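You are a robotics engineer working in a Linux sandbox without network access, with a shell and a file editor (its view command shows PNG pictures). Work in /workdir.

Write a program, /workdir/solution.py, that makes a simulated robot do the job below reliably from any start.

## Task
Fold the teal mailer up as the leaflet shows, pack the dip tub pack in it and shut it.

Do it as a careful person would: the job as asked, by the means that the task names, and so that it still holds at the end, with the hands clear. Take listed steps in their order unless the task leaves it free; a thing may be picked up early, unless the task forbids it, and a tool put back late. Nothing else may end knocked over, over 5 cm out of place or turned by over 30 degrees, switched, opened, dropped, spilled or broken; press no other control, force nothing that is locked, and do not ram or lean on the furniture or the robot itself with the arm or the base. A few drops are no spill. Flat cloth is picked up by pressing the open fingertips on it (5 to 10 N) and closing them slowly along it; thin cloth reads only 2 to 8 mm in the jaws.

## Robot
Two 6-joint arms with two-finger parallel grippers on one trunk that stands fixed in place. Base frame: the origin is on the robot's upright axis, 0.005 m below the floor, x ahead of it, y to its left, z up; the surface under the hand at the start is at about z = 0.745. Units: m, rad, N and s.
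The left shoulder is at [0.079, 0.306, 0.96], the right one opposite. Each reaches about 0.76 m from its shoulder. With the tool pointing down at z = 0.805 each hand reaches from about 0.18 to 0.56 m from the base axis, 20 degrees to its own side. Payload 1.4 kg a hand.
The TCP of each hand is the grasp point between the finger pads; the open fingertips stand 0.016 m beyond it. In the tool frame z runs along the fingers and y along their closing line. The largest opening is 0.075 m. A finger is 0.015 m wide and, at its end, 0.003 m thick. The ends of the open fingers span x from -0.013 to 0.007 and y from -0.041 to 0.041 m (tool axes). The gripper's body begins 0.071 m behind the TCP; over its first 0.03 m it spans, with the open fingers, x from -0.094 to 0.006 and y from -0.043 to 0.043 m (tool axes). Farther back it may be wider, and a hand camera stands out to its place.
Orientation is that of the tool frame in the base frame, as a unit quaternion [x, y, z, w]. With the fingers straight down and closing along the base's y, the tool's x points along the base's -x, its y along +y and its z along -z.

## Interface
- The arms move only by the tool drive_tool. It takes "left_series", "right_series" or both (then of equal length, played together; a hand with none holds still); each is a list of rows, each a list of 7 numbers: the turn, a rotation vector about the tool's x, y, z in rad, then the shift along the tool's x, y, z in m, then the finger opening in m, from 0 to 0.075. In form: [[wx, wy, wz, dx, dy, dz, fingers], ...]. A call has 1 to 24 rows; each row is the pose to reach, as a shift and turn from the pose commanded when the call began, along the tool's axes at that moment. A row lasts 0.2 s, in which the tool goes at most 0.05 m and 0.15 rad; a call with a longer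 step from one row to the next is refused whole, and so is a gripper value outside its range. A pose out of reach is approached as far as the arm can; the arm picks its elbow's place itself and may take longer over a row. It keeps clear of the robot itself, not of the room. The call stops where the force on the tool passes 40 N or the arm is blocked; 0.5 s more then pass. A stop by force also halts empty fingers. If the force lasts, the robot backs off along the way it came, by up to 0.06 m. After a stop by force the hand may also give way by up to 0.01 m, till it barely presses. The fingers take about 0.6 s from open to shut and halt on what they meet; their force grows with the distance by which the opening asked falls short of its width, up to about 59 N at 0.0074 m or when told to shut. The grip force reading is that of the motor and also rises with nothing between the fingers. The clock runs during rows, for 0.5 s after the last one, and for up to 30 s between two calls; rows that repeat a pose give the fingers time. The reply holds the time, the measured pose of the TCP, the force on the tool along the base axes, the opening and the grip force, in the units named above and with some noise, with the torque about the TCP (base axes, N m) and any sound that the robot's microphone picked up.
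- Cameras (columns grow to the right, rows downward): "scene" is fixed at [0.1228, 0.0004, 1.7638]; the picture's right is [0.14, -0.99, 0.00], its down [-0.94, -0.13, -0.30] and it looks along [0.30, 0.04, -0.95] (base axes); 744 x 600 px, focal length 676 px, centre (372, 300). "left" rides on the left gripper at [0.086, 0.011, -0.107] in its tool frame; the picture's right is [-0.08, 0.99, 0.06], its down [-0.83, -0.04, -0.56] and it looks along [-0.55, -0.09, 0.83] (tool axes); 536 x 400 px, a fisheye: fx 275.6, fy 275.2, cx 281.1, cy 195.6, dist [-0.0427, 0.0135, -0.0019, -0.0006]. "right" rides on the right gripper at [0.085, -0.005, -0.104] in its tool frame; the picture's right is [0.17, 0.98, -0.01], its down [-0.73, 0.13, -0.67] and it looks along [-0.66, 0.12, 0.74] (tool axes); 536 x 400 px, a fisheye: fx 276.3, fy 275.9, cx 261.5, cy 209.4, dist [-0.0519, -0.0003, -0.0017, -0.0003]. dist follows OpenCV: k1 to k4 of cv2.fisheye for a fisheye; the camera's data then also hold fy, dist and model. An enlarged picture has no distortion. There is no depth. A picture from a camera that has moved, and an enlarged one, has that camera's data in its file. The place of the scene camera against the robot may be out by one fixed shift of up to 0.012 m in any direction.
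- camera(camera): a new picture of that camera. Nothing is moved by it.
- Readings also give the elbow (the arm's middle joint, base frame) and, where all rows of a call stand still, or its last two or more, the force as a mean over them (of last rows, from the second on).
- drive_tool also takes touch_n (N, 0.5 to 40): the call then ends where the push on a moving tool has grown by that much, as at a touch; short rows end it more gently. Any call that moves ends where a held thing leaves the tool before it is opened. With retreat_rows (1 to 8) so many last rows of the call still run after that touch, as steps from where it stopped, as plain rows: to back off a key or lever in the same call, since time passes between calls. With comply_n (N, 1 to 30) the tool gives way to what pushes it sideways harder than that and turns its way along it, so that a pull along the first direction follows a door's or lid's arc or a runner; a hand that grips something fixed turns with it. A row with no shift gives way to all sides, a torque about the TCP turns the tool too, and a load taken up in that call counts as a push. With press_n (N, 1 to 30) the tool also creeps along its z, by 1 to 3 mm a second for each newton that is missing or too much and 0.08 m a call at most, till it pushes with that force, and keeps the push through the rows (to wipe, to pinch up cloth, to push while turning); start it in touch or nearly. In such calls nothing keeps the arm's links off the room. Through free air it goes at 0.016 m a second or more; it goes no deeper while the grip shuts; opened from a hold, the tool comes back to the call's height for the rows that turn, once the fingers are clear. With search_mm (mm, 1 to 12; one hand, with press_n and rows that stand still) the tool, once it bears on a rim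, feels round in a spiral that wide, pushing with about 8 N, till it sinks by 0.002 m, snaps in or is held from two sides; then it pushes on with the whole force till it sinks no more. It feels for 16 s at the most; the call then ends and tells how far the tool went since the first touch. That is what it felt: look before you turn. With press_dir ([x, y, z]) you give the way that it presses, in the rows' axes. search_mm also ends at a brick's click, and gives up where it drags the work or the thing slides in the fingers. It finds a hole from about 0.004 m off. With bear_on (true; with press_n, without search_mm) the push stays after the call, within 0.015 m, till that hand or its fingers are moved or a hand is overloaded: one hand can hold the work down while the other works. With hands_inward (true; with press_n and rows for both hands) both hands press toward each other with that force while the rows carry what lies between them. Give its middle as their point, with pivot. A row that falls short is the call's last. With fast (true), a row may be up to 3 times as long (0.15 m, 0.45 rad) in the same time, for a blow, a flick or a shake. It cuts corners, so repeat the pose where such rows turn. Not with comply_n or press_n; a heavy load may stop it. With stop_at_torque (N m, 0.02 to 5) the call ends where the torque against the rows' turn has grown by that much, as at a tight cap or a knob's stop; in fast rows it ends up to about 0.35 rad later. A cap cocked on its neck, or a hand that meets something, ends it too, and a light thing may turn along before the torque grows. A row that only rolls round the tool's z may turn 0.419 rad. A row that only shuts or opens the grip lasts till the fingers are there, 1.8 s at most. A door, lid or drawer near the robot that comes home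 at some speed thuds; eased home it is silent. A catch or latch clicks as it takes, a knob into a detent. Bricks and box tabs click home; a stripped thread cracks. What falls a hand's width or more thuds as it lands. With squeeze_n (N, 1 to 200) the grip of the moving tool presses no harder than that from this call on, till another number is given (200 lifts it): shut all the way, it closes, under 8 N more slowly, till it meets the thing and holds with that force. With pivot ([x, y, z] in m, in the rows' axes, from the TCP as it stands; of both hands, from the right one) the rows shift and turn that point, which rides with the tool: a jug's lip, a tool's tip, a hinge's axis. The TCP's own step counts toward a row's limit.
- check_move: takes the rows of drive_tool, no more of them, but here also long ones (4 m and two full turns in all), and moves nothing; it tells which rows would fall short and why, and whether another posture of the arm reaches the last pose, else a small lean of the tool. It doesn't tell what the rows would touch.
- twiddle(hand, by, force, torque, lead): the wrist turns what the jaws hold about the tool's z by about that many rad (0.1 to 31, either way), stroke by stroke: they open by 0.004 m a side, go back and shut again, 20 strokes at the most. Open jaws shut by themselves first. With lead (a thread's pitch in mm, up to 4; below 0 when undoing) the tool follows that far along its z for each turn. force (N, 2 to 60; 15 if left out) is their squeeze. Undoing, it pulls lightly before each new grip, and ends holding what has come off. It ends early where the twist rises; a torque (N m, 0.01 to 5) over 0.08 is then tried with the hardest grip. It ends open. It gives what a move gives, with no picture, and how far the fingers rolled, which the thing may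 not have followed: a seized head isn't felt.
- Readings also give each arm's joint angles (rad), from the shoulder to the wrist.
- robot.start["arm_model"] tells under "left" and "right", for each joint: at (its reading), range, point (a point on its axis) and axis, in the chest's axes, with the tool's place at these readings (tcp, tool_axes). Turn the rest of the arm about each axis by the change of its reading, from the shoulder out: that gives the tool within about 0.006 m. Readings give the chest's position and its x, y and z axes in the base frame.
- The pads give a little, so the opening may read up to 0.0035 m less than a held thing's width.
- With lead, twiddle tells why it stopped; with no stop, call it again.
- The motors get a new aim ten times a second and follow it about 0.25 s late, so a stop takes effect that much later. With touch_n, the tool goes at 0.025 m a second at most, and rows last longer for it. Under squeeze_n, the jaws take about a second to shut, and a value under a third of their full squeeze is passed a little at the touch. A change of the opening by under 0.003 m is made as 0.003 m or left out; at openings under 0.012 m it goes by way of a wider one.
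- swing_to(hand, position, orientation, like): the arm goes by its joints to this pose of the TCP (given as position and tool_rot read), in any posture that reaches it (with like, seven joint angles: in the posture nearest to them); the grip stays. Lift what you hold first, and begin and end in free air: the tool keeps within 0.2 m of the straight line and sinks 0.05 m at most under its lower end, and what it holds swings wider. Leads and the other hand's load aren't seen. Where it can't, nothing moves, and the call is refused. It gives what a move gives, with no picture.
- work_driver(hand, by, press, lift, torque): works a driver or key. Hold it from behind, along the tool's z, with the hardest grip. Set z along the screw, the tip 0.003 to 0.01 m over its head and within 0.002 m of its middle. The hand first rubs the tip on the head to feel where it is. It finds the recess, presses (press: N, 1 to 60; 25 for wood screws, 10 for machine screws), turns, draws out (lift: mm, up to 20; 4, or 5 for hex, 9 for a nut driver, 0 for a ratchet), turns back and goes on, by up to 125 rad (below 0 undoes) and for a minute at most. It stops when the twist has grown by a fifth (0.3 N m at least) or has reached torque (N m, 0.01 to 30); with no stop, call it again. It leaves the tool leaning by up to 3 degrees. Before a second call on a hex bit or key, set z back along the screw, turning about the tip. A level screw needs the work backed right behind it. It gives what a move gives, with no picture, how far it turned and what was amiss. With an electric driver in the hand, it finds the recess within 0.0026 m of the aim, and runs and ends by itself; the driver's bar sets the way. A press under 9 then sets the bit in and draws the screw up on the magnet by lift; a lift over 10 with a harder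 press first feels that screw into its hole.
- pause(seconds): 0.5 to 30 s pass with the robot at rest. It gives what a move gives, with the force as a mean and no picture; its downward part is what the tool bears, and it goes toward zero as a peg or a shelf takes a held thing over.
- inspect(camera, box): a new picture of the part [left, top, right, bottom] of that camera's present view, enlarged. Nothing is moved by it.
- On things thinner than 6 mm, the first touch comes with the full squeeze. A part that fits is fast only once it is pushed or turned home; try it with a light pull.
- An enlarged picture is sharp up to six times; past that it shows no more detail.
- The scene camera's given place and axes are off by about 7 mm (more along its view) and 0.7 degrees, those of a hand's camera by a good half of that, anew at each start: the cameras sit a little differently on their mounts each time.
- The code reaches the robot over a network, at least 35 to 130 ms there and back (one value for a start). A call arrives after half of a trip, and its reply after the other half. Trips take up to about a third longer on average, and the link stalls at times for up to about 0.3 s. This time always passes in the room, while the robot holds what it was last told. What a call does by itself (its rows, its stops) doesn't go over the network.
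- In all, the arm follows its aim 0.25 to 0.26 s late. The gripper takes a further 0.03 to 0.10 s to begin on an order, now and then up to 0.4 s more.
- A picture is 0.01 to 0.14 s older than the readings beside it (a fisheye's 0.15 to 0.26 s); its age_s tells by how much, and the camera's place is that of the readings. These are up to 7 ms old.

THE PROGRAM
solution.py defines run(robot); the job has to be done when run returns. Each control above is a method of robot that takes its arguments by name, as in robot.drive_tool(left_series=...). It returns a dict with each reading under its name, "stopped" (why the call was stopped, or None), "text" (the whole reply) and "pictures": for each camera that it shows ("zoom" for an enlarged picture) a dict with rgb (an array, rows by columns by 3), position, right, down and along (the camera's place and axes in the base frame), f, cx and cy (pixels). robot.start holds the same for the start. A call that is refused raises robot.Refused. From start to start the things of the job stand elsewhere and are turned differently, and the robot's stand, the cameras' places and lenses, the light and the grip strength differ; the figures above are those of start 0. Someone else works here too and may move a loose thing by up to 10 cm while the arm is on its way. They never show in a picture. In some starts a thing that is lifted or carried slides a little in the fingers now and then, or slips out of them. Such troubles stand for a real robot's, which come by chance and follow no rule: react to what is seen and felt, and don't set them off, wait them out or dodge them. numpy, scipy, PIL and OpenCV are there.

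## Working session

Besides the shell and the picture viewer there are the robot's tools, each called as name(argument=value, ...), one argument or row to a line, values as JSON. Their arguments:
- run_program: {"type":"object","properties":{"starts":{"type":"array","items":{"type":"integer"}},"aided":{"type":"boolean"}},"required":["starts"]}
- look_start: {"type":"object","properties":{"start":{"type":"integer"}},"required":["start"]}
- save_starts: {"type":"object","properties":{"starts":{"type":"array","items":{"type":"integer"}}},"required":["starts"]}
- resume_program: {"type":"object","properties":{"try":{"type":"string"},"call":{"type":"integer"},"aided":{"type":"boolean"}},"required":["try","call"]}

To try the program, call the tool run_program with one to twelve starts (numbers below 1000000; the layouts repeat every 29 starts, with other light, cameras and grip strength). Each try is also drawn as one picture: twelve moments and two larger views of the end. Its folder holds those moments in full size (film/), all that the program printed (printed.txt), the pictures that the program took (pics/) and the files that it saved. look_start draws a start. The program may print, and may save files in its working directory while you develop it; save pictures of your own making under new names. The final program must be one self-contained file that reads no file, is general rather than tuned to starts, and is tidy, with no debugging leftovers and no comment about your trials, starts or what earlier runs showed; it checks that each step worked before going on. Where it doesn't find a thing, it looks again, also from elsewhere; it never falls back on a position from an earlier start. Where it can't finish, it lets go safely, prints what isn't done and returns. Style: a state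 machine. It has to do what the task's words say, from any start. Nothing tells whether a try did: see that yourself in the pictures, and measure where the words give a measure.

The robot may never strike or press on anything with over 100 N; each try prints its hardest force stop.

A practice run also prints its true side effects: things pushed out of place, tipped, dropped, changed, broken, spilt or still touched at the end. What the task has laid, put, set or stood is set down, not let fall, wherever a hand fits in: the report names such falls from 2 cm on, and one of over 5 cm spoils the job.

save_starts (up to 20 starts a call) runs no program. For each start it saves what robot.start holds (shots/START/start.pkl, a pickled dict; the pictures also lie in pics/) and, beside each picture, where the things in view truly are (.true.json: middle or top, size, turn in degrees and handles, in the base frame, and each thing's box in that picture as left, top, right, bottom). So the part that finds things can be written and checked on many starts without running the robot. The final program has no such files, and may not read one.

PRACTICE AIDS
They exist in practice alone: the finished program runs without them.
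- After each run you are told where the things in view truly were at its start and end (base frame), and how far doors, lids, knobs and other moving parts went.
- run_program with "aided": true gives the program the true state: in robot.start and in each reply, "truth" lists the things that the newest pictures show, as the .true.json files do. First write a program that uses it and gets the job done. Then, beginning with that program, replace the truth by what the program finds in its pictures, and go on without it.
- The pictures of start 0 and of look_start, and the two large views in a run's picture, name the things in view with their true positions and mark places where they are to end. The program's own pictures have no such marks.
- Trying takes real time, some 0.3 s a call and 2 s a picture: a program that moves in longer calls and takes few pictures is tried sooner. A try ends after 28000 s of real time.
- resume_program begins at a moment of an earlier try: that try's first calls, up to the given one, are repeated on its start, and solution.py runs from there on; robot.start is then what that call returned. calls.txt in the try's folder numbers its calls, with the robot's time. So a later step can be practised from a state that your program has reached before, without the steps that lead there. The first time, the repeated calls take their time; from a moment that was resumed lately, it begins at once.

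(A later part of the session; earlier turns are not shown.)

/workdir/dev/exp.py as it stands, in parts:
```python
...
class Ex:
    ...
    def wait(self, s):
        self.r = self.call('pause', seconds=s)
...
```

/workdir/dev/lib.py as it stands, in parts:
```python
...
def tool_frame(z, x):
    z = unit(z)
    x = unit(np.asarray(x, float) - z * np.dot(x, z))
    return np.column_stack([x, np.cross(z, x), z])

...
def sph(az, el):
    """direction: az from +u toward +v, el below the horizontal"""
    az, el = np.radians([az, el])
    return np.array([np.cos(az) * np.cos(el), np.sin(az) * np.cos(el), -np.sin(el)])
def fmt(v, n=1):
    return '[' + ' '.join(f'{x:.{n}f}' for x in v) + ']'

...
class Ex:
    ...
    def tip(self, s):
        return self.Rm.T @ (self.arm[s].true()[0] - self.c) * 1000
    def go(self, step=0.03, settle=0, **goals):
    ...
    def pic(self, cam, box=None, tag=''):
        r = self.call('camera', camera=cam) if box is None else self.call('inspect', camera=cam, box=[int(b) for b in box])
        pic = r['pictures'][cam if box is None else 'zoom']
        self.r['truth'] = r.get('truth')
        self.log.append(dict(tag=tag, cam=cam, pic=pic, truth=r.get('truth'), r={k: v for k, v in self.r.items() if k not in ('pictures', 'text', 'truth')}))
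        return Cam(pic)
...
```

```bash
cd /workdir && cat dev/flatfit.py dev/exp.py dev/mk.sh dev/mont.py; cat dev/e7.py
```

```text
from scipy.optimize import least_squares
from scipy import ndimage

def outline_samples(dims, spacing=0.005):
    """(panel, edge, fraction) of points on the flat blank's free edges."""
    P = panels(*dims)
    polys = [np.float32(v[3]) for v in P.values()]
    out = []
    for name, v in P.items():
        poly = np.array(v[3])
        for i in range(len(poly)):
            d = poly[(i + 1) % len(poly)] - poly[i]
            n = int(np.linalg.norm(d) / spacing)
            nrm = unit([d[1], -d[0]])
            for t in (np.arange(n) + 0.5) / max(n, 1):
                if all(cv2.pointPolygonTest(q, tuple(map(float, poly[i] + t * d + k * nrm)), False) < 0 for q in polys for k in (0.001, 0.007)):
                    out.append((name, i, t))
    return out

def flat_points(dims, samples):
    P = panels(*dims)
    A = np.array([P[n][3][i] for n, i, t in samples]); B = np.array([P[n][3][(i + 1) % len(P[n][3])] for n, i, t in samples])
    t = np.array([s[2] for s in samples])[:, None]
    d = (B - A) / np.linalg.norm(B - A, axis=1, keepdims=True)
    z = np.zeros((len(A), 1))
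    return np.hstack([A + t * (B - A), z]), np.hstack([d, z]), np.hstack([d[:, 1:], -d[:, :1], z])

def find_edges(cam, uv, nrm, reach):
    """Offset along nrm of the nearest change from teal to a light ground, NaN where there is none."""
    ks = np.arange(-reach - 4, reach + 4.1, 0.5)
    g = (uv[:, None] + ks[None, :, None] * nrm[:, None]).astype(np.float32)
    im = cv2.GaussianBlur(cam.rgb.astype(np.float32), (0, 0), 0.7)
    col = cv2.remap(im, g[..., 0], g[..., 1], cv2.INTER_LINEAR, borderValue=0)
    t = tealness(col); red = col[..., 0]
    ins, outs = slice(0, -12), slice(12, None)
    ok = (t[:, ins] > 0.3) & (t[:, outs] < 0.25) & (red[:, outs] > 1.6 * red[:, ins] + 8)
    mid = (red[:, ins] + red[:, outs]) / 2
    r0, r1 = red[:, 6:-6] - mid, red[:, 7:-5] - mid
    ok &= (r0 <= 0) & (r1 > 0)
    off = ks[6:-6] + 0.5 * r0 / np.minimum(r0 - r1, -1e-6)
    off = np.where(ok, off, np.inf)
    best = off[np.arange(len(uv)), np.abs(off).argmin(1)]
    return np.where(np.isfinite(best), best, np.nan)

def fit_flat(cam, R, t, dims, free_dims=False, reaches=(30, 20, 10, 5, 3), prior=(0.02, 0.06)):
    """Pose of the flat blank in the frame in which cam is given."""
    samples = outline_samples(dims)
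    x = np.zeros(9)
    def pose(x):
        Rc = rotv(x[3:6])
        return Rc @ R, t + x[:3]
    def pts(x):
        X, D, N = flat_points(np.array(dims) + x[6:], samples) if free_dims else base
        Rm, tm = pose(x)
        X, N = X @ Rm.T + tm, N @ Rm.T
        X = X + np.where(((cam.p - X) * N).sum(1) > 0, -1, 1)[:, None] * Rm[:, 2] * CARD / 2
        return X, D @ Rm.T, N
    base = flat_points(dims, samples)
    for reach in reaches:
        X, D, N = pts(x)
        uv = cam.project(X); d = cam.project(X + 1e-4 * D) - uv
        n = np.c_[d[:, 1], -d[:, 0]]; n /= np.linalg.norm(n, axis=1, keepdims=True)
        n *= np.sign(((cam.project(X + 1e-4 * N) - uv) * n).sum(1))[:, None]
        off = find_edges(cam, uv, n, reach); m = np.isfinite(off)
        tgt = uv[m] + off[m, None] * n[m]
        sig = np.r_[[prior[0]] * 3, [prior[1]] * 3, [0.01] * 3]
        f = lambda x: np.r_[((cam.project(pts(x)[0][m]) - tgt) * n[m]).sum(1), x / sig]
        x = least_squares(f, x, loss='cauchy', f_scale=max(0.7, reach / 5), x_scale=sig).x
    res = f(x)[:-9]
    return *pose(x), np.array(dims) + x[6:], m.sum(), np.median(np.abs(res)) if m.any() else 9

TIP = np.array([0.001, 0, 0.016])
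KP = np.array([80, 80, 80, 10, 10, 10.])
BIAS = np.array([0, -2.5, -3, 0, -1, -1.5]) / 1000
def band(q):
    return np.array([5, 11 + 16 * max(0, np.sin(q[1])), 11, 10, 14, 9]) / 1000
SHORT = {'front wall':'F','back wall':'B','lid':'lid','left outer wall':'Lo','left wall top':'Lt','left inner wall':'Li','left front ear':'Lfe','left back ear':'Lbe','left lid wing':'Lw',
 'right outer wall':'Ro','right wall top':'Rt','right inner wall':'Ri','right front ear':'Rfe','right back ear':'Rbe','right lid wing':'Rw'}
def sph(az, el):
    """direction: az from +u toward +v, el below the horizontal"""
    az, el = np.radians([az, el])
    return np.array([np.cos(az) * np.cos(el), np.sin(az) * np.cos(el), -np.sin(el)])
def fmt(v, n=1):
    return '[' + ' '.join(f'{x:.{n}f}' for x in v) + ']'

class Arm:
    def __init__(self, side, r):
        self.side, self.kin = side, Kin(MODEL, side)
        self.dp = np.array({'left': [0, 0.005, -0.002], 'right': [0, 0.0015, -0.0025]}[side])
        self.dR = rotv(np.radians({'left': [-0.8, 0.5, 2.0], 'right': [-0.6, -1.8, 2.3]}[side]))
        self.read(r)
        self.qc = self.q.copy(); self.cmd = self.kin.fk(self.qc)
        self.way = np.zeros(6)
        self.goal = [*self.true(), min(0.075, r[side + '_grip_width']), np.zeros(3)]
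    def read(self, r):
        self.q = np.array(r[self.side + '_joint angles'])[Kin.USED]
    def true(self):
        p, R = self.kin.fk(self.q)
        return p + self.dp + self.dR @ R @ TIP, self.dR @ R
    def force(self):
        J = self.kin.jac(self.q)[2][:3]
        w = 1 / (KP * band(self.q))
        return np.linalg.lstsq(J.T * w[:, None], KP * (self.qc - self.q - BIAS - self.way * band(self.q)) * w, rcond=None)[0]
    def commands(self, path):
        q, out = self.q, []
        for p, R, g, F in path:
            qn, e = self.kin.ik(p - R @ TIP - self.dp, self.dR.T @ R, q, 0.03)
            if e > 0.001:
                raise RuntimeError(f'unreachable {self.side} {p} {qn}')
            push = self.kin.jac(qn)[2][:3].T @ F / KP
            dq = qn - q
            moves = (np.abs(dq) > 0.002) | (dq * self.way > 0)
            self.way = np.where(moves, np.sign(dq), self.way)
            q = np.where(moves, qn, q)
            out.append((np.clip(qn + BIAS + self.way * band(q) + push, self.kin.lo + 0.01, self.kin.hi - 0.01), g))
        return out

class Ex:
    def __init__(self, robot, dims=(0.192, 0.1025, 0.0538)):
        self.robot, self.r, self.log, self.calls = robot, robot.start, [], 0
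        self.arm = {s: Arm(s, self.r) for s in SIDES}
        self.L, self.W, self.H = self.dims = dims
        self.frame()
    def call(self, name, **kw):
        self.calls += 1
        return getattr(self.robot, name)(**kw)
    def T(self):
        return {t['name'].replace('teal mailer ', ''): t for t in self.r['truth']}
    def frame(self):
        m = self.T().get('teal mailer')
        if m: self.c, self.Rm = np.array(m['centre']), rotv([0, 0, np.radians(m['yaw'])])
    def P(self, tip=None, z=None, x=None, g=None, F=(0, 0, 0), at=(0, 0, 0)):
        R = None if z is None else self.Rm @ tool_frame(z, x)
        return None if tip is None else self.c + self.Rm @ (np.array(tip, float) / 1000) - (0 if R is None else R @ np.array(at) / 1000), R, None if g is None else g / 1000, self.Rm @ np.array(F, float)
    def tip(self, s):
        return self.Rm.T @ (self.arm[s].true()[0] - self.c) * 1000
    def go(self, step=0.03, settle=0, **goals):
        cmds = {}
        for s, ws in goals.items():
            arm = self.arm[s]; cur = arm.goal; path = []
            for w in (ws if isinstance(ws, list) else [ws]):
                w = [cur[i] if w[i] is None else w[i] for i in range(4)]
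                r = logR(cur[1].T @ w[1])
                n = int(max(1, np.ceil(np.linalg.norm(w[0] - cur[0]) / step), np.ceil(np.linalg.norm(r) / 0.1), np.ceil(np.linalg.norm(w[3] - cur[3]) / 2.5)))
                path += [(cur[0] + (w[0] - cur[0]) * t, cur[1] @ rotv(r * t), cur[2] + (w[2] - cur[2]) * t, cur[3] + (w[3] - cur[3]) * t) for t in np.arange(1, n + 1) / n]
                cur = w
            cmds[s] = arm.commands(path); arm.goal = cur
        n = max(map(len, cmds.values())) + 1
        cmds = {s: v + [v[-1]] * (n - len(v)) for s, v in cmds.items()}
        for i in range(0, n, 24):
            a = {}
            for s, v in cmds.items():
                arm = self.arm[s]; p0, R0 = arm.cmd; rows = []
                for q, g in v[i:i + 24]:
                    p, R = arm.cmd = arm.kin.fk(q); arm.qc = q
                    rows.append([*map(float, logR(R0.T @ R)), *map(float, R0.T @ (p - p0)), float(np.clip(g, 0, 0.075))])
                a[s + '_series'] = rows
            chk = self.call('check_move', **a)
            if 'short' in chk['text']:
                raise RuntimeError('CHECK ' + chk['text'][:400])
            self.r = self.call('drive_tool', **a)
            for arm in self.arm.values(): arm.read(self.r)
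            for k, v in self.r.items():
                if not k.startswith(('left', 'right', 'chest')) and k not in ('stopped', 'text', 'clock', 'truth', 'pictures'): print('  >>', k, v)
            if self.r['stopped']:
                raise RuntimeError('STOP ' + self.r['stopped'])
        for _ in range(settle):
            bad = {s: tuple(self.arm[s].goal) for s in goals if np.linalg.norm(self.arm[s].true()[0] - self.arm[s].goal[0]) > 0.001}
            if bad: self.go(**bad)
    def probe(self, s, poses):
        arm = self.arm[s]; p0, R0 = arm.cmd; rows = []
        for p, R, g, F in poses:
            p, R = p - R @ TIP - arm.dp, arm.dR.T @ R
            rows.append([*map(float, logR(R0.T @ R)), *map(float, R0.T @ (p - p0)), float(g)])
        t = self.call('check_move', **{s + '_series': rows})['text']
        return t[t.find('('):][:60] if '(' in t else t
    def wait(self, s):
        self.r = self.call('pause', seconds=s)
    def st(self, tag='', sides=SIDES):
        T = self.T(); m = T.get('teal mailer')
        out = f"{tag} t={self.r['clock']:.0f} "
        for s in sides:
            a = self.arm[s]
            out += f"{s[0]}{fmt(self.tip(s))} e{fmt(self.Rm.T @ (a.true()[0] - a.goal[0]) * 1000, 0)} F{fmt(self.Rm.T @ a.force())} "
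        if m: out += f"m{fmt(self.Rm.T @ (np.array(m['centre']) - self.c) * 1000, 0)}{m['yaw']:.0f}/{m['tilt']} "
        out += ' '.join(f"{SHORT.get(n, n)}={T[n]['now']:.0f}" for n in sorted(T) if 'now' in T[n] and abs(T[n]['now']) > 0.5)
        print(out)
    def pic(self, cam, box=None, tag=''):
        r = self.call('camera', camera=cam) if box is None else self.call('inspect', camera=cam, box=[int(b) for b in box])
        pic = r['pictures'][cam if box is None else 'zoom']
        self.r['truth'] = r.get('truth')
        self.log.append(dict(tag=tag, cam=cam, pic=pic, truth=r.get('truth'), r={k: v for k, v in self.r.items() if k not in ('pictures', 'text', 'truth')}))
        return Cam(pic)
    def zoom(self, rad=0.2, at=(0, 0.03, 0.03)):
        if not hasattr(self, 'scene'):
            self.scene = self.pic('scene'); self.scene.rgb = None; self.log.pop()
        uv = self.scene.project(self.c + self.Rm @ at); d = rad * self.scene.f[0] / np.linalg.norm(self.c - self.scene.p)
        self.pic('scene', np.r_[np.maximum(uv - [d, d * .8], 0), np.minimum(uv + [d, d * .8], [744, 600])])
    def mark(self, name):
        d = {k: v for k, v in self.__dict__.items() if k not in ('robot', 'r', 'log', 'arm', 'scene')}
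        pickle.dump((d, {s: {k: v for k, v in a.__dict__.items() if k != 'kin'} for s, a in self.arm.items()}), open(f'mark_{name}.pkl', 'wb'))
        print('MARK', name, self.calls)

def run(robot):
    import traceback
    b = Ex(robot)
    if STATE:
        d, arms = pickle.loads(STATE); b.__dict__.update(d)
        for s in SIDES: b.arm[s].__dict__.update(arms[s])
    try:
        main(b, b.L * 500, b.W * 500, b.H * 1000)
    except Exception as e:
        print('ERR', repr(e), [f.lineno for f in traceback.extract_tb(e.__traceback__)], traceback.extract_tb(e.__traceback__)[1].line)
    pickle.dump(b.log, open('log.pkl', 'wb'))

MODEL = {'arm_model': {'left': {'at': [0.46286, 0.15115, 0.0, 1.56242, 1.43187, 1.5591, 0.46042], 'range': [[-2.58309, 3.01942], [-1.53589, 2.05949], [0.0, 0.0], [0.03491, 3.05433], [-1.53589, 1.53589], [0.03491, 3.10669], [-2.05949, 2.05949]], 'point': [[0.06, 0.3, -0.0409], [0.0779, 0.291, 0.0], [0.0779, 0.291, 0.0], [0.1134, 0.2733, 0.261], [0.3381, 0.1612, 0.2855], [0.3732, 0.1437, 0.2114], [0.3375, 0.1611, 0.1762]], 'axis': [[0.0, 0.0, -1.0], [0.4465, 0.8948, 0.0], [0.0, 0.0, 0.0], [0.4465, 0.8948, 0.0], [0.4465, 0.8948, 0.0], [0.8948, -0.4465, -0.0039], [0.0087, 0.0087, 0.9999]], 'slides': [False, False, False, False, False, False, False], 'tcp': [0.2924, 0.16, 0.0456], 'tool_axes': [[-1.0, 0.0024, 0.0086], [0.0023, 1.0, -0.0087], [-0.0087, -0.0087, -0.9999]]}, 'right': {'at': [-0.55955, 0.08954, 0.0, 1.64951, 1.40324, 1.58371, -0.55083], 'range': [[-2.58309, 3.01942], [-1.53589, 2.05949], [0.0, 0.0], [0.03491, 3.05433], [-1.53589, 1.53589], [0.03491, 3.10669], [-2.05949, 2.05949]], 'point': [[0.06, -0.3, -0.0409], [0.077, -0.3106, 0.0], [0.077, -0.3106, 0.0], [0.097, -0.3231, 0.2629], [0.3102, -0.4567, 0.281], [0.3436, -0.4777, 0.207],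 [0.3099, -0.4571, 0.1718]], 'axis': [[0.0, 0.0, 1.0], [0.5309, 0.8475, 0.0], [0.0, 0.0, 0.0], [0.5309, 0.8475, 0.0], [0.5309, 0.8475, 0.0], [-0.8475, 0.5309, 0.0008], [-0.0076, -0.0106, -0.9999]], 'slides': [False, False, False, False, False, False, False], 'tcp': [0.2649, -0.458, 0.0411], 'tool_axes': [[-0.9999, 0.0088, 0.0075], [0.0088, 0.9999, -0.0106], [-0.0076, -0.0106, -0.9999]]}}, 'chest axes': [[1.0, -0.0002, 0.0], [0.0002, 1.0, 0.0], [0.0, 0.0, 1.0]], 'chest position': [-0.0, 0.0002, 0.96]}
cd /workdir; cat dev/base.py dev/kin.py dev/model.py dev/flatfit.py dev/exp.py > dev/lib.py; cat dev/lib.py dev/$1.py > solution.py
python3 -c "
import ast,sys
open('solution.py','a').write('\nSTATE = '+(repr(open('$2','rb').read()) if '$2' else 'None')+'\n')
ast.parse(open('solution.py').read())"; date
import sys
from PIL import Image, ImageDraw
def mont(out, files, cols=2, scale=1.0):
    ims=[Image.open(f).convert('RGB') for f in files]
    w=int(max(i.width for i in ims)*scale); h=int(max(i.height for i in ims)*scale)
    rows=(len(ims)+cols-1)//cols
    W=Image.new('RGB',(w*cols,h*rows))
    for j,(im,f) in enumerate(zip(ims,files)):
        im=im.resize((int(im.width*scale),int(im.height*scale)),Image.LANCZOS)
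        ImageDraw.Draw(im).text((4,4),f.split('/')[-1],fill=(255,255,0))
        W.paste(im,(w*(j%cols),h*(j//cols)))
    W.save(out,quality=90)
if __name__=='__main__':
    mont(sys.argv[1],sys.argv[4:],int(sys.argv[2]),float(sys.argv[3]))
def main(b, a, w, H):
    P = b.P
    zl, xl = sph(0,50), [-1,0,0]
    b.go(left=[P([-80,0,40],zl,xl,0),P([-80,0,8])])
    b.go(step=.003,left=P([-80,0,1],F=[0,0,-10]))
    zr, xr = sph(180,82), [0,-1,0]
    end = a+2*H+2
    b.go(right=[P([end+25,0,40],zr,xr,0),P([end+8,0,5])])
    b.go(step=.003,right=P([end+8,0,-2.5],F=[0,0,-1.5]))
    b.go(step=.003,right=[P([end,0,-2.5],F=[-1,0,-1.5]),P(F=[-3,0,-1.5])]); b.st('push',['right'])
    e = b.tip('right')
    b.go(step=0.003,right=[P(e+[0,0,2],F=[-3,0,0]),P(e+[-2,0,20],F=[-3,0,0])]); b.st(f'h',['right'])
    for d,h,f in ((10,38,3),(25,50,3),(45,52,2),(70,50,1),(90,47,1)):
        b.go(step=0.004,right=[P(e+[-d,0,h],F=[-f,0,0])]); b.st(f'h',['right'])
    assert b.T()['right outer wall']['now']>10
    def at(ang, r):
        t=np.radians(ang); return np.array([a+r*np.cos(t),0,r*np.sin(t)-3*np.cos(t)])
    last=60
    for top in (60,90,120,150):
        for ang in range(last+15,top+1,15):
            b.go(step=0.006,right=P(at(ang,42),sph(180,50),xr))
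            if ang>=top-15: b.st(f'a{ang}',['right'])
        b.pic('right')
        b.go(step=0.01,right=[P(at(x,42),sph(180,40),xr) for x in range(top-15,44,-15)]+[P(at(20,80),sph(180,30),xr),P(at(8,100))]); b.st('rel',[]); last=45
        b.wait(5); b.st('wait',[])
        b.go(step=0.01,right=[P(at(20,80)),P(at(45,45))]); 
    b.go(right=P([end+30,0,30])); b.wait(20); b.st('wait',[]); b.zoom()
```

View /workdir/start0/pics/000_scene.png

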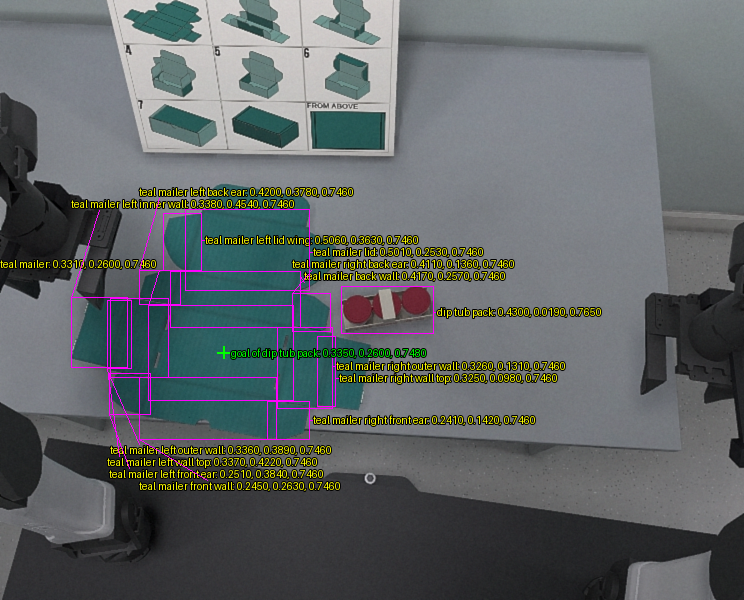

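```bash
cd /workdir && for i in 2 3 4 5 6; do echo "--- e$i"; cat dev/e$i.py; done; cat runs/018_start1/printed.txt | head -30; cat shots/1/pics/*scene*.true.json | python3 -c "
import json,sys
d=json.load(sys.stdin)
for t in (d if isinstance(d,list) else d['things'])[:5]: print(t)"
```

```text
--- e2
def run(robot):
    b = Bot(robot)
    D = tool_frame([0,0,-1],[-1,0,0])
    T = {t['name']: t for t in robot.start['truth']}
    c = np.array(T['teal mailer']['centre'])
    b.go(left=([0.15,0.56,0.99],tool_frame([0,0,-1],[-0.5,-1,0]),0.075), right=([0.15,-0.55,0.99],tool_frame([0,0,-1],[-0.5,1,0]),0.075))
    cam = Cam(b.pic('scene')['pictures']['scene'])
    a = np.radians(T['teal mailer']['yaw']); u = np.array([np.cos(a),np.sin(a),0]); v = np.array([-np.sin(a),np.cos(a),0])
    for (u0,u1,v0,v1) in [(-.25,.25,-.14,.3),(0,.25,-.13,.07),(0,.2,.05,.3)]:
        uv = cam.project([c+u*i+v*j for i in (u0,u1) for j in (v0,v1)])
        b.pic('scene', np.r_[np.maximum(uv.min(0),0), np.minimum(uv.max(0),[744,600])])
    if abs(c[0]-0.304)<0.002:
        # look at the left gripper with the right camera
        b.go(right=([0.33,-0.17,0.85],tool_frame([0,0.8,-0.6],[0,-1,0]),0.075))
        for x,g in [([-1,0,0],0.0),([0,1,0],0.0),([0,1,0],0.075),([1,0.3,0],0.03)]:
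            b.go(left=([0.33,0.1,0.9],tool_frame([0,0,-1],x),g)); b.go(left=(None,None,None)); b.show('left')
            cam = Cam(b.pic('right')['pictures']['right'])
            p,R = b.pose('left')
            for rad,off in ((0.16,0.12),(0.07,0.04)):
                uv = cam.project([p+[i*rad,0,off+j*rad] for i in (-1,1) for j in (-1,1)])
                b.pic('right', np.r_[np.maximum(uv.min(0),0), np.minimum(uv.max(0),[536,400])])
    b.save()
--- e3
def main(b, a, w, H):
    P = b.P
    zl, xl = sph(0,75), [-1,0,0]
    end = a+2*H+2
    b.go(left=[P([-40,0,40],zl,xl,0),P([-40,0,8])])
    b.go(step=.003,left=P([-40,0,0],F=[0,0,-10]))
    for el,f,g,off in ((85,3,0,0),(72,3,0,0),(85,6,0,0),(72,6,0,0),(45,4,30,15),(30,4,30,15)):
        zr, xr = sph(180,el), [0,-1,0]
        R = tool_frame(zr,xr); at = np.array([0,-off*np.sign(R[2,1]),0]); o = -R@at
        b.go(right=[P(o+[end+25,0,40],zr,xr,g),P(o+[end+8,0,5])])
        b.go(step=.003,right=P(o+[end+8,0,-2.5],F=[0,0,-2])); print('---',el,f,g,fmt(b.tip('right')-o))
        b.go(step=.003,right=[P(o+[end,0,-2.5],F=[-1,0,-2]),P(F=[-f,0,-2])]); b.st('push',['right'])
        b.pic('right')
        e = b.tip('right')
        for h in (2,6,14):
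            b.go(step=0.002,right=P(e+[0,0,h],F=[-f,0,0])); b.st(f'h{h}',['right'])
        b.go(right=P(e+[15,0,14])); b.st('rel',[])
--- e4
def main(b, robot):
    rng = np.random.default_rng(0); D=b.log
    b.c = np.array([0.32,0.0,0.745]); b.Rm = rotv([0,0,-np.pi/2])
    def rec(tag):
        D.append((tag, {s: list(v) for s, v in b.cmd.items()}, {k: v for k, v in b.r.items() if k not in ('pictures', 'text', 'truth')}))
    rec('start')
    for u,v,el in ((190,0,60),(140,100,65),(260,-30,88)):
        b.go(left=[b.P('left',[-u,v,90],sph(0,el),[-1,0,0])], right=[b.P('right',[u,v,90],sph(180,el),[0,-1,0])]); rec('go')
        for k in range(3):
            b.r = robot.pause(seconds=0.5+k*k); rec('pause')
        q0 = {s: b.kin[s].ik(*b.cmd[s][:2], b.q(s))[0] for s in SIDES}
        sg = rng.choice([-1,1],6)*[0.5,0.5,0.5,1,1,1]
        for d in (0.06,0.055,0.05,0.045,0.04,0.035,0.03,0.025,0.02,0.015,0.01,0.0,-0.01,-0.02,-0.04,-0.035,-0.03,-0.02,-0.01,0,0.01,0.02,0.03,0.04):
            b.go(**{s: (*b.kin[s].fk(q0[s]+sg*d), 0.0) for s in SIDES}); rec('step')
        for k in range(8):
            qs = {s: q0[s]+rng.uniform(-1,1,6)*[.04,.04,.04,.08,.08,.08] for s in SIDES}
            b.go(**{s: (*b.kin[s].fk(qs[s]), 0.0) for s in SIDES}); rec('rand')
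            b.r = robot.pause(seconds=1); rec('pause')
--- e5
def main(b, a, w, H):
    P = b.P
    b.go(left=[P([-75,20,40],sph(0,75),[0,-1,0],0),P([-75,20,8])], right=[P([75,20,40],sph(180,75),[0,-1,0],0),P([75,20,8])])
    b.go(step=.003,left=P([-75,20,0],F=[0,0,-3]), right=P([75,20,0],F=[0,0,-3])); b.st()
    b.go(step=.008,left=P([-5,85,0],F=[0,0,-3]), right=P([145,92,0],F=[0,0,-3])); b.st()
    b.go(left=P([-5,85,40]), right=P([145,92,40])); b.frame(); b.zoom(.3); b.mark('drag')
    zl, xl = sph(0,55), [-1,0,0]
    b.go(left=[P([-65,28,40],zl,xl,0),P([-65,28,8])])
    b.go(step=.003,left=P([-65,28,1],F=[0,0,-10]))
    zr, xr = unit([-0.45,0.25,-1]), [1,0,0]
    end = -w-H; u=55
    b.go(right=[P([u,end-25,40],zr,xr,0),P([u,end-7,6])])
    b.go(step=.003,right=P([u,end-7,-1],F=[0,0,-2])); b.st('down'); b.zoom()
    b.go(step=.003,right=[P([u,end,-1],F=[0,1,-2]),P(F=[0,3,-2])]); b.st('push',['right'])
    e = b.tip('right')
    b.go(step=0.003,right=[P(e+[0,0,2],F=[0,3,0]),P(e+[0,2,14],F=[0,3,0])]); b.st(f'h',['right'])
    def at(ang, r):
        t=np.radians(ang); return np.array([u,-w-r*np.cos(t)-4*np.sin(t),r*np.sin(t)-4*np.cos(t)])
    for ang,r in ((25,48),(35,44),(45,42)):
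        b.go(step=0.004,right=P(at(ang,r),unit([-0.45,0.7,-1]),xr,F=[0,1,0])); b.st(f'a{ang}',['right'])
    last=45
    for top in (60,90,120,150):
        for ang in range(last+15,top+1,15):
            b.go(step=0.006,right=P(at(ang,42)))
            if ang>=top-30: b.st(f'a{ang}',['right'])
        b.pic('right')
        b.go(step=0.01,right=[P(at(x,42)) for x in range(top-15,29,-15)]+[P(at(30,55))]); b.st('rel',[]); last=30
        b.wait(5); b.st('wait',[])
    b.go(right=P([u+50,end-20,60])); b.wait(20); b.st('wait',[]); b.zoom()
--- e6
def main(b, a, w, H):
    P = b.P
    zl, xl = sph(0,55), [-1,0,0]
    b.go(left=[P([-65,28,20],zl,xl,0)])
    zr, xr = unit([-0.45,0.25,-1]), [1,0,0]
    b.go(right=P([250,40,60],sph(180,60),[1,0,0],0))
    for el,xl,xr in ((90,[0,-1,0],[0,-1,0]),(90,[-1,0,0],[1,0,0]),(70,[-1,0,0],[1,0,0]),(55,[-1,0,0],[1,0,0]),(70,[0,-1,0],[0,-1,0]),(55,[0,-1,0],[0,-1,0])):
        b.go(left=P([0,40,30],sph(0,el),xl,0))
        print(el,xl,b.probe('right',[P([240-10*i,40,30],sph(180,el),xr,0) for i in range(24)]))
    b.go(left=P([-250,40,80],sph(0,90),[0,-1,0],0))
    for el,x in ((90,[1,0,0]),(90,[0,-1,0]),(60,[0,-1,0]),(60,[1,0,0]),(35,[1,0,0])):
        print(el,x,b.probe('right',[P([80,40-10*i,10],sph(90,el),x,0) for i in range(24)]))
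    b.go(right=P([200,-40,130],sph(0,50),[0,-1,0],75)); b.pic('right')
    b.go(right=P([250,20,130],sph(-90,70),[1,1,0],75)); b.pic('right')
push t=22 r[205.3 -0.5 -3.5] e[-0 -0 -1] F[-3.0 0.0 -1.7] m[0 0 0]-89/0 
h t=24 r[203.8 -0.8 15.3] e[0 -0 -1] F[-2.8 0.0 0.9] m[0 0 0]-89/0 Ri=3 Ro=6 Rt=4
h t=26 r[197.9 -0.4 34.2] e[3 0 -0] F[-3.7 -0.2 -0.8] m[0 0 0]-89/0 Ri=9 Ro=10 Rt=10
h t=28 r[166.9 1.5 48.3] e[-13 2 2] F[-0.1 -0.0 -0.2] m[0 0 0]-89/0 Ro=1
h t=30 r[150.5 2.3 50.7] e[-10 3 2] F[0.1 -0.0 -0.1] m[0 0 0]-89/0 Ro=1
h t=32 r[130.9 -0.5 46.6] e[-4 -0 0] F[0.1 0.1 0.9] m[0 0 0]-89/0 Ro=1
h t=34 r[110.9 -0.1 44.2] e[-4 0 1] F[0.0 0.0 0.5] m[0 0 0]-89/0 Ro=1
ERR AssertionError() [359, 379] assert b.T()['right outer wall']['now']>10
{'name': 'teal mailer', 'centre': [0.304, 0.076, 0.737], 'size': [0.192, 0.102, 0.003], 'yaw': -93.0, 'tilt': 0, 'foot_top_z': [0.735, 0.738], 'box': [205, 332, 330, 402]}
{'name': 'dip tub pack', 'centre': [0.604, -0.197, 0.756], 'size': [0.135, 0.047, 0.04], 'yaw': 151.0, 'tilt': 0, 'foot_top_z': [0.735, 0.776], 'box': [402, 147, 463, 229]}
{'name': 'teal mailer inside', 'top': [0.308, 0.076, 0.738], 'size': [0.147, 0.075], 'yaw': -93.0}
{'name': 'teal mailer left outer wall', 'centre': [0.311, 0.199, 0.737], 'moves': 'turns', 'axis': [1.0, -0.05, 0.0], 'pivot': [0.309, 0.172, 0.737], 'now': -0.0, 'shut_open': [90.0, 0.0], 'box': [170, 331, 211, 397]}
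{'name': 'teal mailer left front ear', 'centre': [0.234, 0.195, 0.737], 'handles': [[0.238, 0.212, 0.737]], 'moves': 'turns', 'axis': [1.0, -0.05, 0.0], 'pivot': [0.231, 0.173, 0.737], 'now': -0.0, 'shut_open': [90.0, 0.0], 'box': [174, 398, 206, 430]}
```

```bash
cd /workdir && cat shots/1/pics/*scene*.true.json | python3 -c "
import json,sys
d=json.load(sys.stdin)
for t in (d if isinstance(d,list) else d['things'])[3:]: print(t['name'][12:], t.get('centre'), t.get('handles'), t.get('pivot'), t.get('shut_open'), [k for k in t if k not in ('name','centre','handles','pivot','shut_open','moves','axis','now','box')])"; for r in 013 014 015 016 017; do echo $r; cat runs/${r}_start1/printed.txt | cut -c1-130 | head -42; done
```

```text
left outer wall [0.311, 0.199, 0.737] None [0.309, 0.172, 0.737] [90.0, 0.0] []
left front ear [0.234, 0.195, 0.737] [[0.238, 0.212, 0.737]] [0.231, 0.173, 0.737] [90.0, 0.0] []
left wall top [0.313, 0.229, 0.737] None [0.312, 0.226, 0.737] [90.0, 0.0] []
left back ear [0.387, 0.187, 0.737] [[0.385, 0.204, 0.737]] [0.388, 0.164, 0.737] [90.0, 0.0] []
left inner wall [0.314, 0.259, 0.737] [[0.315, 0.278, 0.737]] [0.313, 0.232, 0.737] [90.0, 0.0] []
front wall [0.227, 0.08, 0.737] None [0.253, 0.079, 0.737] [90.0, 0.0] []
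back wall [0.382, 0.072, 0.737] None [0.355, 0.073, 0.737] [90.0, 0.0] []
left lid wing [0.465, 0.171, 0.737] [[0.476, 0.189, 0.737]] [0.462, 0.152, 0.737] [90.0, 0.0] []
lid [0.459, 0.068, 0.737] None [0.409, 0.07, 0.737] [90.0, 0.0] []
right outer wall [0.298, -0.047, 0.737] None [0.299, -0.02, 0.737] [90.0, 0.0] []
right front ear [0.221, -0.035, 0.737] [[0.224, -0.053, 0.737]] [0.221, -0.012, 0.737] [90.0, 0.0] []
right back ear [0.375, -0.043, 0.737] [[0.371, -0.061, 0.737]] [0.378, -0.021, 0.737] [90.0, 0.0] []
right wall top [0.296, -0.077, 0.737] None [0.296, -0.074, 0.737] [90.0, 0.0] []
013
CHECK right hand would fall short: row 10, 11, 12, 13, 14, 15, 16, 17, 18, 19 (row 10: the arm would meet the robot's body; short 
ERR RuntimeError('CHECK right hand would fall short: row 3, 4, 5, 6, 7, 8, 9, 10 (row 3: joint 4 at its end (1 is at the shoulder)
014
90 [0, -1, 0] (row 10: the arm would meet the other arm; short by 0.01 m a
90 [-1, 0, 0] (row 2: the arm would meet the other arm; short by 0.01 m an
70 [-1, 0, 0] (row 14: the arm would meet the other arm; short by 0.008 m 
55 [-1, 0, 0] every row is in reach
70 [0, -1, 0] (row 24: the arm would meet the other arm; short by 0.009 m 
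55 [0, -1, 0] every row is in reach
90 [1, 0, 0] (row 16: the arm would meet the robot's body; short by 0.01 
90 [0, -1, 0] (row 19: the arm would meet the robot's body; short by 0.011
60 [0, -1, 0] (row 4: the arm would meet the robot's body; short by 0.01 m
60 [1, 0, 0] (row 11: the arm would meet the robot's body; short by 0.01 
35 [1, 0, 0] (row 2: the arm would meet the robot's body; short by 0.01 m
ERR RuntimeError('unreachable right [ 0.2536 -0.1216  0.867 ] [0.8502 0.7007 1.4831 1.5059 1.9327 1.0443]') [359, 377, 295, 257] b
015
 t=6 l[-78.4 17.1 -2.4] e[-3 -3 -2] F[0.4 0.2 -1.8] r[77.1 18.1 1.2] e[2 -2 1] F[-0.7 0.1 -4.2] m[0 0 0]-93/0 
 t=10 l[-10.8 79.3 -1.6] e[-6 -6 -2] F[0.7 0.4 -2.6] r[140.2 85.5 -2.3] e[-5 -7 -2] F[1.5 0.7 -2.1] m[53 51 0]-90/0 
MARK drag 10
down t=23 l[-68.4 20.8 -0.7] e[-3 -7 -2] F[0.8 0.7 -11.5] r[60.4 -115.5 -2.7] e[5 -3 -2] F[-1.1 0.8 -3.3] m[0 0 0]-89/0 
push t=25 r[60.6 -114.3 -2.6] e[6 -9 -2] F[-2.0 6.1 -8.0] m[0 0 0]-89/0 
h t=27 r[52.7 -96.0 19.1] e[-8 16 8] F[0.4 0.2 -0.3] m[0 0 0]-89/0 
ERR RuntimeError("CHECK right hand would fall short: row 4, 5, 6 (row 4: the arm would meet the robot's body; short by 0.0 m and 0
016
push t=22 r[204.9 -1.3 -3.2] e[-1 -1 -1] F[-2.9 0.1 -1.8] m[0 0 0]-89/0 
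h t=24 r[204.1 -0.9 15.7] e[1 0 -1] F[-3.1 -0.1 1.3] m[0 0 0]-89/0 Ri=4 Ro=6 Rt=4
h t=27 r[193.3 -2.6 32.7] e[-4 -1 1] F[-0.5 0.1 0.2] m[0 0 0]-89/0 Ri=1 Rt=1
a30 t=29 r[169.4 -0.4 40.2] e[-2 -0 0] F[-0.1 -0.0 -0.3] m[0 0 0]-89/0 Ri=1
a45 t=31 r[138.5 0.2 41.3] e[-2 0 1] F[0.2 0.2 -0.0] m[0 0 0]-89/0 Ri=1
a60 t=33 r[118.4 -0.4 36.0] e[-1 -0 1] F[-0.1 0.0 -0.2] m[0 0 0]-89/0 Ri=1
a60 t=34 r[118.4 -0.6 35.0] e[-1 -1 0] F[0.5 -0.1 -0.1] m[0 0 0]-89/0 Ri=1
rel t=38 m[0 0 0]-89/0 Ri=1
wait t=43 m[0 0 0]-89/0 Ri=1
a75 t=49 r[109.5 -0.7 39.2] e[-0 -1 -1] F[0.1 0.3 0.2] m[0 0 0]-89/0 Ri=1
a90 t=50 r[99.1 -0.5 41.2] e[0 -0 -1] F[-0.1 -0.0 -0.2] m[0 0 0]-89/0 Ri=1
rel t=54 m[0 0 0]-89/0 Ri=1
wait t=60 m[0 0 0]-89/0 Ri=1
a105 t=68 r[88.8 -3.7 40.8] e[1 -4 -1] F[-0.4 0.6 -0.1] m[0 0 0]-89/0 Ri=1
a120 t=70 r[77.4 -1.5 37.6] e[-0 -1 -0] F[0.3 0.2 0.2] m[0 0 0]-89/0 Ri=1
rel t=74 m[0 0 0]-89/0 Ri=1
wait t=80 m[0 0 0]-89/0 Ri=1
a135 t=91 r[68.8 -1.0 32.1] e[0 -1 0] F[-0.4 0.2 -0.4] m[0 0 0]-89/0 Ri=1
a150 t=92 r[61.7 -1.8 22.9] e[1 -2 -1] F[-0.3 0.3 -0.2] m[0 0 0]-89/0 Ri=1
rel t=98 m[0 0 0]-89/0 Ri=1
wait t=104 m[0 0 0]-89/0 Ri=1
a150 t=116 r[61.2 -2.0 23.7] e[0 -2 0] F[0.2 0.1 0.0] m[0 0 0]-89/0 Ri=1
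a165 t=117 r[56.3 -1.8 12.9] e[0 -2 -1] F[0.4 -0.1 0.2] m[0 0 0]-89/0 Ri=1
rel t=124 m[0 0 0]-89/0 Ri=1
wait t=129 m[0 0 0]-89/0 Ri=1
wait t=154 m[0 0 0]-89/0 Ri=1
017
down t=23 r[63.0 -116.2 -2.2] e[3 -2 -0] F[-0.6 0.4 -2.7] m[0 0 0]-89/0 
push t=24 r[63.6 -109.2 -2.1] e[1 -1 0] F[-0.5 3.4 -2.5] m[0 0 0]-89/0 
a10 t=26 r[55.5 -93.2 11.6] e[-4 15 4] F[-0.5 0.9 -1.6] m[1 3 0]-87/0 
a20 t=28 r[55.3 -90.6 18.8] e[-5 15 2] F[0.3 -0.0 1.1] m[1 3 0]-87/0 
a35 t=29 r[57.3 -86.0 30.5] e[-3 13 1] F[0.4 -0.5 1.8] m[1 3 0]-87/0 
a50 t=31 r[59.3 -80.4 39.0] e[-1 9 -1] F[0.4 -0.4 1.5] m[1 3 0]-88/0 
a60 t=32 r[60.1 -75.9 44.4] e[0 6 -1] F[0.2 -0.0 0.2] m[1 3 0]-88/0 
ERR AssertionError() [359, 383] assert b.T()['front wall']['now']>30
```

```bash
cd /workdir && cat > dev/e8.py <<'EOF'
def main(b, a, w, H):
    P = b.P
    zl, xl = sph(0,60), [-1,0,0]
    end = a+2*H+2
    b.go(left=[P([-70,0,40],zl,xl,0),P([-70,0,8])])
    b.go(step=.003,left=P([-70,0,0],F=[0,0,-10]))
    for el,f,g in ((25,3,30),(32,3,30),(40,3,30),(50,3,30)):
        zr, xr = sph(180,el), [0,-1,0]
        R = tool_frame(zr,xr); at = np.array([0,-(g/2+1)*np.sign(R[2,1]),0]); o = -R@at
        def st(t): print(fmt(b.tip('right')-o),end=' '); b.st(t,['right'])
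        b.go(right=[P(o+[end+25,0,30],zr,xr,g),P(o+[end+8,0,5])])
        b.go(step=.003,right=P(o+[end+8,0,-2.5],F=[0,0,-1.5])); st(f'--- el {el}')
        b.go(step=.003,right=[P(o+[end,0,-2.5],F=[-1,0,-1.5]),P(F=[-f,0,-1.5])]); st('push')
        b.pic('right')
        e = b.tip('right')
        b.go(step=0.002,right=[P(e+[0,0,2],F=[-f,0,0]),P(e+[0,0,6],F=[-f,0,0])]); st('h6')
        b.go(step=0.003,right=[P(e+[-15,0,6],F=[-1,0,0])]); st('in')
        b.pic('right')
        b.go(right=P(e+[15,0,6])); b.st('rel',[])
EOF
sh dev/mk.sh e8 runs/015_start1/mark_drag.pkl
```

```text
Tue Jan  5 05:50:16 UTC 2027
```

resume_program(
  try="015_start1",
  call=10,
  aided=true,
)

```text
start 1: the program ran to its end; ended at 58 s after 60 calls; force stops 0; side effects: tub mailer is still touched; picture: runs/019_start1/film.png
truly, at the start (base frame, m): teal mailer middle [0.304, 0.076, 0.737], turned -93.0 degrees; dip tub pack middle [0.604, -0.197, 0.756], turned 151.0 degrees; teal mailer inside top [0.308, 0.076, 0.738], turned -93.0 degrees; teal mailer left outer wall middle [0.311, 0.199, 0.737], turned to -0.0 degrees (shut 90.0, open 0.0); teal mailer left front ear middle [0.234, 0.195, 0.737], turned to -0.0 degrees (shut 90.0, open 0.0); teal mailer left wall top middle [0.313, 0.229, 0.737], turned to 0.0 degrees (shut 90.0, open 0.0); teal mailer left back ear middle [0.387, 0.187, 0.737], turned to 0.0 degrees (shut 90.0, open 0.0); teal mailer left inner wall middle [0.314, 0.259, 0.737], turned to 0.0 degrees (shut 90.0, open 0.0); teal mailer front wall middle [0.227, 0.08, 0.737], turned to -0.0 degrees (shut 90.0, open 0.0); teal mailer back wall middle [0.382, 0.072, 0.737], turned to -0.0 degrees (shut 90.0, open 0.0); teal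 mailer left lid wing middle [0.465, 0.171, 0.737], turned to 0.0 degrees (shut 90.0, open 0.0); teal mailer lid middle [0.459, 0.068, 0.737], turned to -0.0 degrees (shut 90.0, open 0.0); teal mailer right outer wall middle [0.298, -0.047, 0.737], turned to -0.0 degrees (shut 90.0, open 0.0); teal mailer right front ear middle [0.221, -0.035, 0.737], turned to -0.0 degrees (shut 90.0, open 0.0); teal mailer right back ear middle [0.375, -0.043, 0.737], turned to 0.0 degrees (shut 90.0, open 0.0); teal mailer right wall top middle [0.296, -0.077, 0.737], turned to 0.0 degrees (shut 90.0, open 0.0)
truly, at the end (base frame, m): teal mailer middle [0.353, 0.014, 0.737], turned -89.0 degrees; dip tub pack middle [0.604, -0.197, 0.756], turned 151.0 degrees; teal mailer inside top [0.356, 0.014, 0.738], turned -89.0 degrees; teal mailer left outer wall middle [0.351, 0.137, 0.737], turned to 0.0 degrees (shut 90.0, open 0.0); teal mailer right inner wall middle [0.355, -0.169, 0.738], turned to 0.2 degrees (shut 90.0, open 0.0); teal mailer right wall top middle [0.354, -0.139, 0.738], turned to 0.3 degrees (shut 90.0, open 0.0); teal mailer left wall top middle [0.351, 0.168, 0.737], turned to 0.0 degrees (shut 90.0, open 0.0); teal mailer left front ear middle [0.275, 0.128, 0.737], turned to 0.0 degrees (shut 90.0, open 0.0); teal mailer left back ear middle [0.428, 0.13, 0.737], turned to 0.0 degrees (shut 90.0, open 0.0); teal mailer right outer wall middle [0.354, -0.109, 0.737], turned to 0.7 degrees (shut 90.0, open 0.0); teal mailer left inner wall middle [0.351, 0.197, 0.737], turned to -0.0 degrees (shut 90.0, open 0.0); teal mailer front wall middle [0.275, 0.013, 0.737], turned to 0.0 degrees (shut 90.0, open 0.0); teal mailer back wall middle [0.431, 0.015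, 0.737], turned to -0.0 degrees (shut 90.0, open 0.0); teal mailer right back ear middle [0.431, -0.1, 0.737], turned to 0.0 degrees (shut 90.0, open 0.0); teal mailer right front ear middle [0.277, -0.102, 0.737], turned to 0.0 degrees (shut 90.0, open 0.0); teal mailer left lid wing middle [0.506, 0.12, 0.737], turned to 0.0 degrees (shut 90.0, open 0.0)
truly, parts that move: teal mailer left outer wall turns from 90 (shut) to 0 (open) degrees: -0 at the start, -0 to -0 on the way, 0 at the end; teal mailer left front ear turns from 90 (shut) to 0 (open) degrees: -0 at the start, -0 to -0 on the way, 0 at the end; teal mailer left wall top turns from 90 (shut) to 0 (open) degrees: 0 at the start, 0 to 0 on the way, 0 at the end; teal mailer left back ear turns from 90 (shut) to 0 (open) degrees: 0 at the start, 0 to 0 on the way, 0 at the end; teal mailer left inner wall turns from 90 (shut) to 0 (open) degrees: 0 at the start, 0 to 0 on the way, -0 at the end; teal mailer front wall turns from 90 (shut) to 0 (open) degrees: -0 at the start, -0 to -0 on the way, 0 at the end; teal mailer back wall turns from 90 (shut) to 0 (open) degrees: -0 at the start, -0 to -0 on the way, -0 at the end; teal mailer left lid wing turns from 90 (shut) to 0 (open) degrees: 0 at the start, 0 to 0 on the way, 0 at the end
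[213.7 -1.3 1.3] --- el 25 t=21 r[206.9 -1.3 15.8] e[0 -1 4] F[-0.8 0.7 -2.8] m[0 0 0]-89/0 
[206.8 0.3 2.2] push t=23 r[200.0 0.3 16.7] e[1 0 5] F[-4.6 0.4 -2.9] m[0 0 0]-89/0 
[205.8 -2.1 8.0] h6 t=25 r[199.1 -2.1 22.5] e[-1 -2 -0] F[-2.7 0.5 0.1] m[0 0 0]-89/0 
[191.6 -0.2 8.6] in t=27 r[184.8 -0.2 23.1] e[-0 -1 0] F[-1.4 0.9 -0.4] m[0 0 0]-89/0 
rel t=28 m[0 0 0]-89/0 
[213.5 0.6 0.2] --- el 32 t=31 r[205.0 0.6 13.8] e[-0 1 3] F[-0.3 0.4 -2.3] m[0 0 0]-89/0 
[206.4 1.5 1.2] push t=33 r[198.0 1.5 14.8] e[1 2 4] F[-4.1 0.2 -2.7] m[0 0 0]-89/0 
[203.6 -2.0 6.3] h6 t=35 r[195.1 -2.0 19.9] e[-3 -4 -1] F[-0.9 0.6 1.5] m[0 0 0]-89/0 
[190.8 0.5 7.6] in t=37 r[182.3 0.5 21.2] e[-1 -1 0] F[-1.2 0.2 -0.4] m[0 0 0]-89/0 
rel t=38 m[0 0 0]-89/0 
[213.2 -0.3 -0.4] --- el 40 t=41 r[202.9 -0.3 11.8] e[-0 -0 2] F[-0.2 0.6 -2.1] m[0 0 0]-89/0 
[206.1 1.6 1.0] push t=42 r[195.8 1.6 13.3] e[1 2 4] F[-3.9 0.1 -2.6] m[0 0 0]-89/0 
[202.1 -0.0 6.9] h6 t=45 r[191.8 -0.0 19.1] e[-4 -2 -0] F[0.1 0.6 2.2] m[0 0 0]-89/0 
[188.4 0.5 8.8] in t=47 r[178.1 0.5 21.1] e[-3 -1 2] F[-0.4 -0.2 -0.8] m[0 0 0]-89/0 
rel t=48 m[0 0 0]-89/0 
[212.9 -3.7 -0.9] --- el 50 t=51 r[200.7 -3.7 9.3] e[-1 -4 2] F[-0.1 0.7 -2.0] m[0 0 0]-89/0 
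[206.9 -0.7 -0.2] push t=52 r[194.7 -0.7 10.1] e[1 -1 2] F[-3.8 0.5 -2.2] m[0 0 0]-89/0 
[201.8 -2.0 9.1] h6 t=54 r[189.5 -2.0 19.4] e[-5 -1 3] F[-2.0 -0.1 -1.0] m[0 0 0]-89/0 Ro=1
[189.5 -1.1 7.3] in t=56 r[177.3 -1.1 17.6] e[-2 -0 1] F[-0.8 -0.2 -1.1] m[0 0 0]-89/0 Ro=1
rel t=58 m[0 0 0]-89/0 Ro=1
```

```bash
cd /workdir && ls runs/019_start1/pics | head -30 && python3 dev/mont.py view/a.jpg 3 0.9 $(ls runs/019_start1/pics/*right*.png | tail -8 | head -6)
```

```text
013_zoom.json
013_zoom.png
026_right.json
026_right.png
031_right.json
031_right.png
041_right.json
041_right.png
047_right.json
047_right.png
057_right.json
057_right.png
063_right.json
063_right.png
073_right.json
073_right.png
078_right.json
078_right.png
```

View /workdir/view/a.jpg

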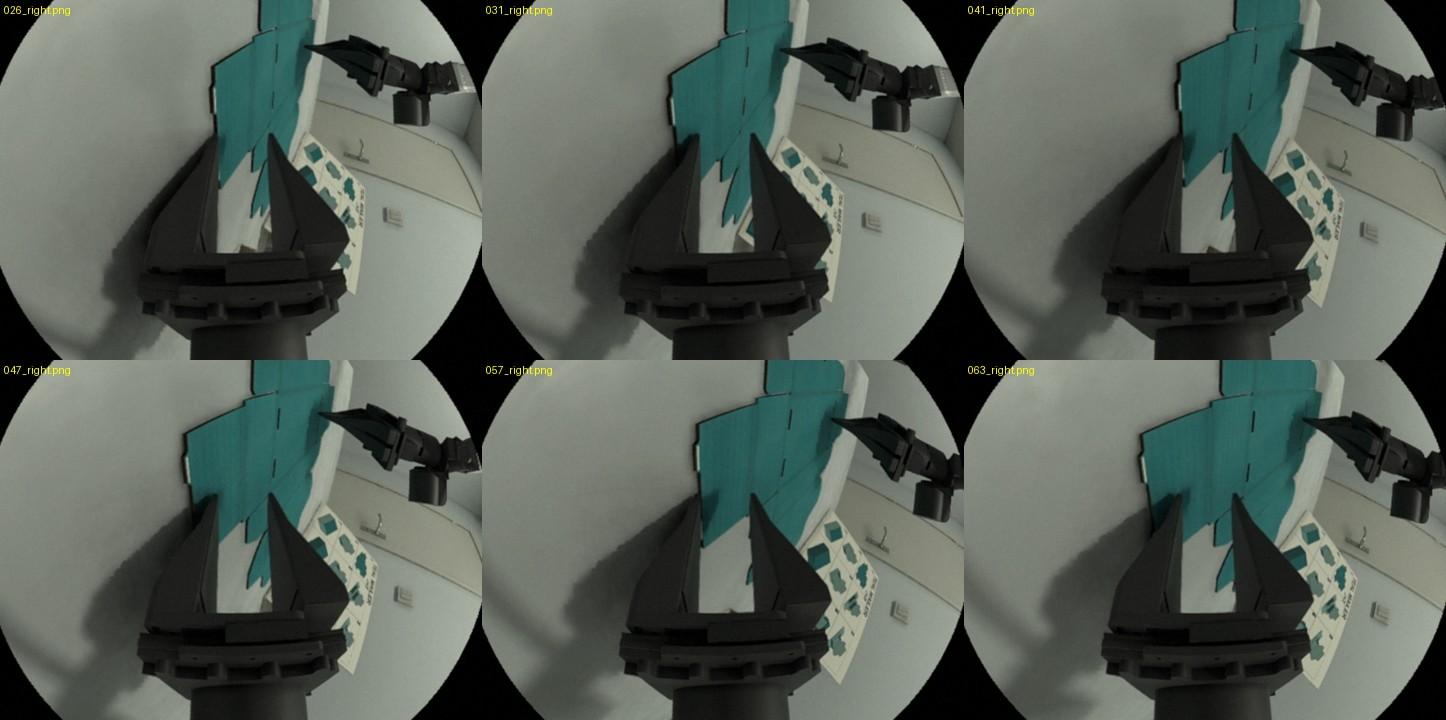

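```bash
cd /workdir && sed -i "s/={T\[n\]\['now'\]:.0f}\" for n in sorted(T) if 'now' in T\[n\] and abs(T\[n\]\['now'\]) > 0.5/={T[n]['now']:.{int(abs(T[n]['now'])<10)}f}\" for n in sorted(T) if 'now' in T[n] and abs(T[n]['now']) > 0.15/" dev/exp.py && cat > dev/e8.py <<'EOF'
def main(b, a, w, H):
    P = b.P
    zl, xl = sph(0,60), [-1,0,0]
    end = a+2*H+2
    b.go(left=[P([-70,0,40],zl,xl,0),P([-70,0,8])])
    b.go(step=.003,left=P([-70,0,0],F=[0,0,-10]))
    zr, xr = sph(180,80), [0,-1,0]
    for top,hold in ((10,0),(10,20),(20,0),(30,0),(40,0),(50,0)):
        b.go(right=[P([end+20,0,20],zr,xr,0),P([end+8,0,5])])
        b.go(step=.003,right=[P([end+8,0,-2.5],F=[0,0,-1.5]),P([end,0,-2.5],F=[-1,0,-1.5]),P(F=[-3,0,-1.5])]); b.st(f'-- {top} push',['right'])
        e = b.tip('right')
        def W(t):
            t=np.radians(t); r=113-min(1.5,t*5); s=max(0,t-0.25)
            return P(e+[r*np.cos(t)-113,0,r*np.sin(t)],F=[-2.6*np.cos(s),0,-2.6*np.sin(s)])
        b.go(step=0.004,right=[W(t) for t in [1]+list(range(5,top+1,5))]); b.st('up',['right'])
        if hold: b.wait(hold); b.st('held',['right'])
        b.go(step=0.004,right=P(b.tip('right')+[20,0,0])); b.st('rel',[])
    b.wait(10); b.st('wait',[])
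EOF
sh dev/mk.sh e8 runs/015_start1/mark_drag.pkl
```

```text
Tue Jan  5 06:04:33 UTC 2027
```

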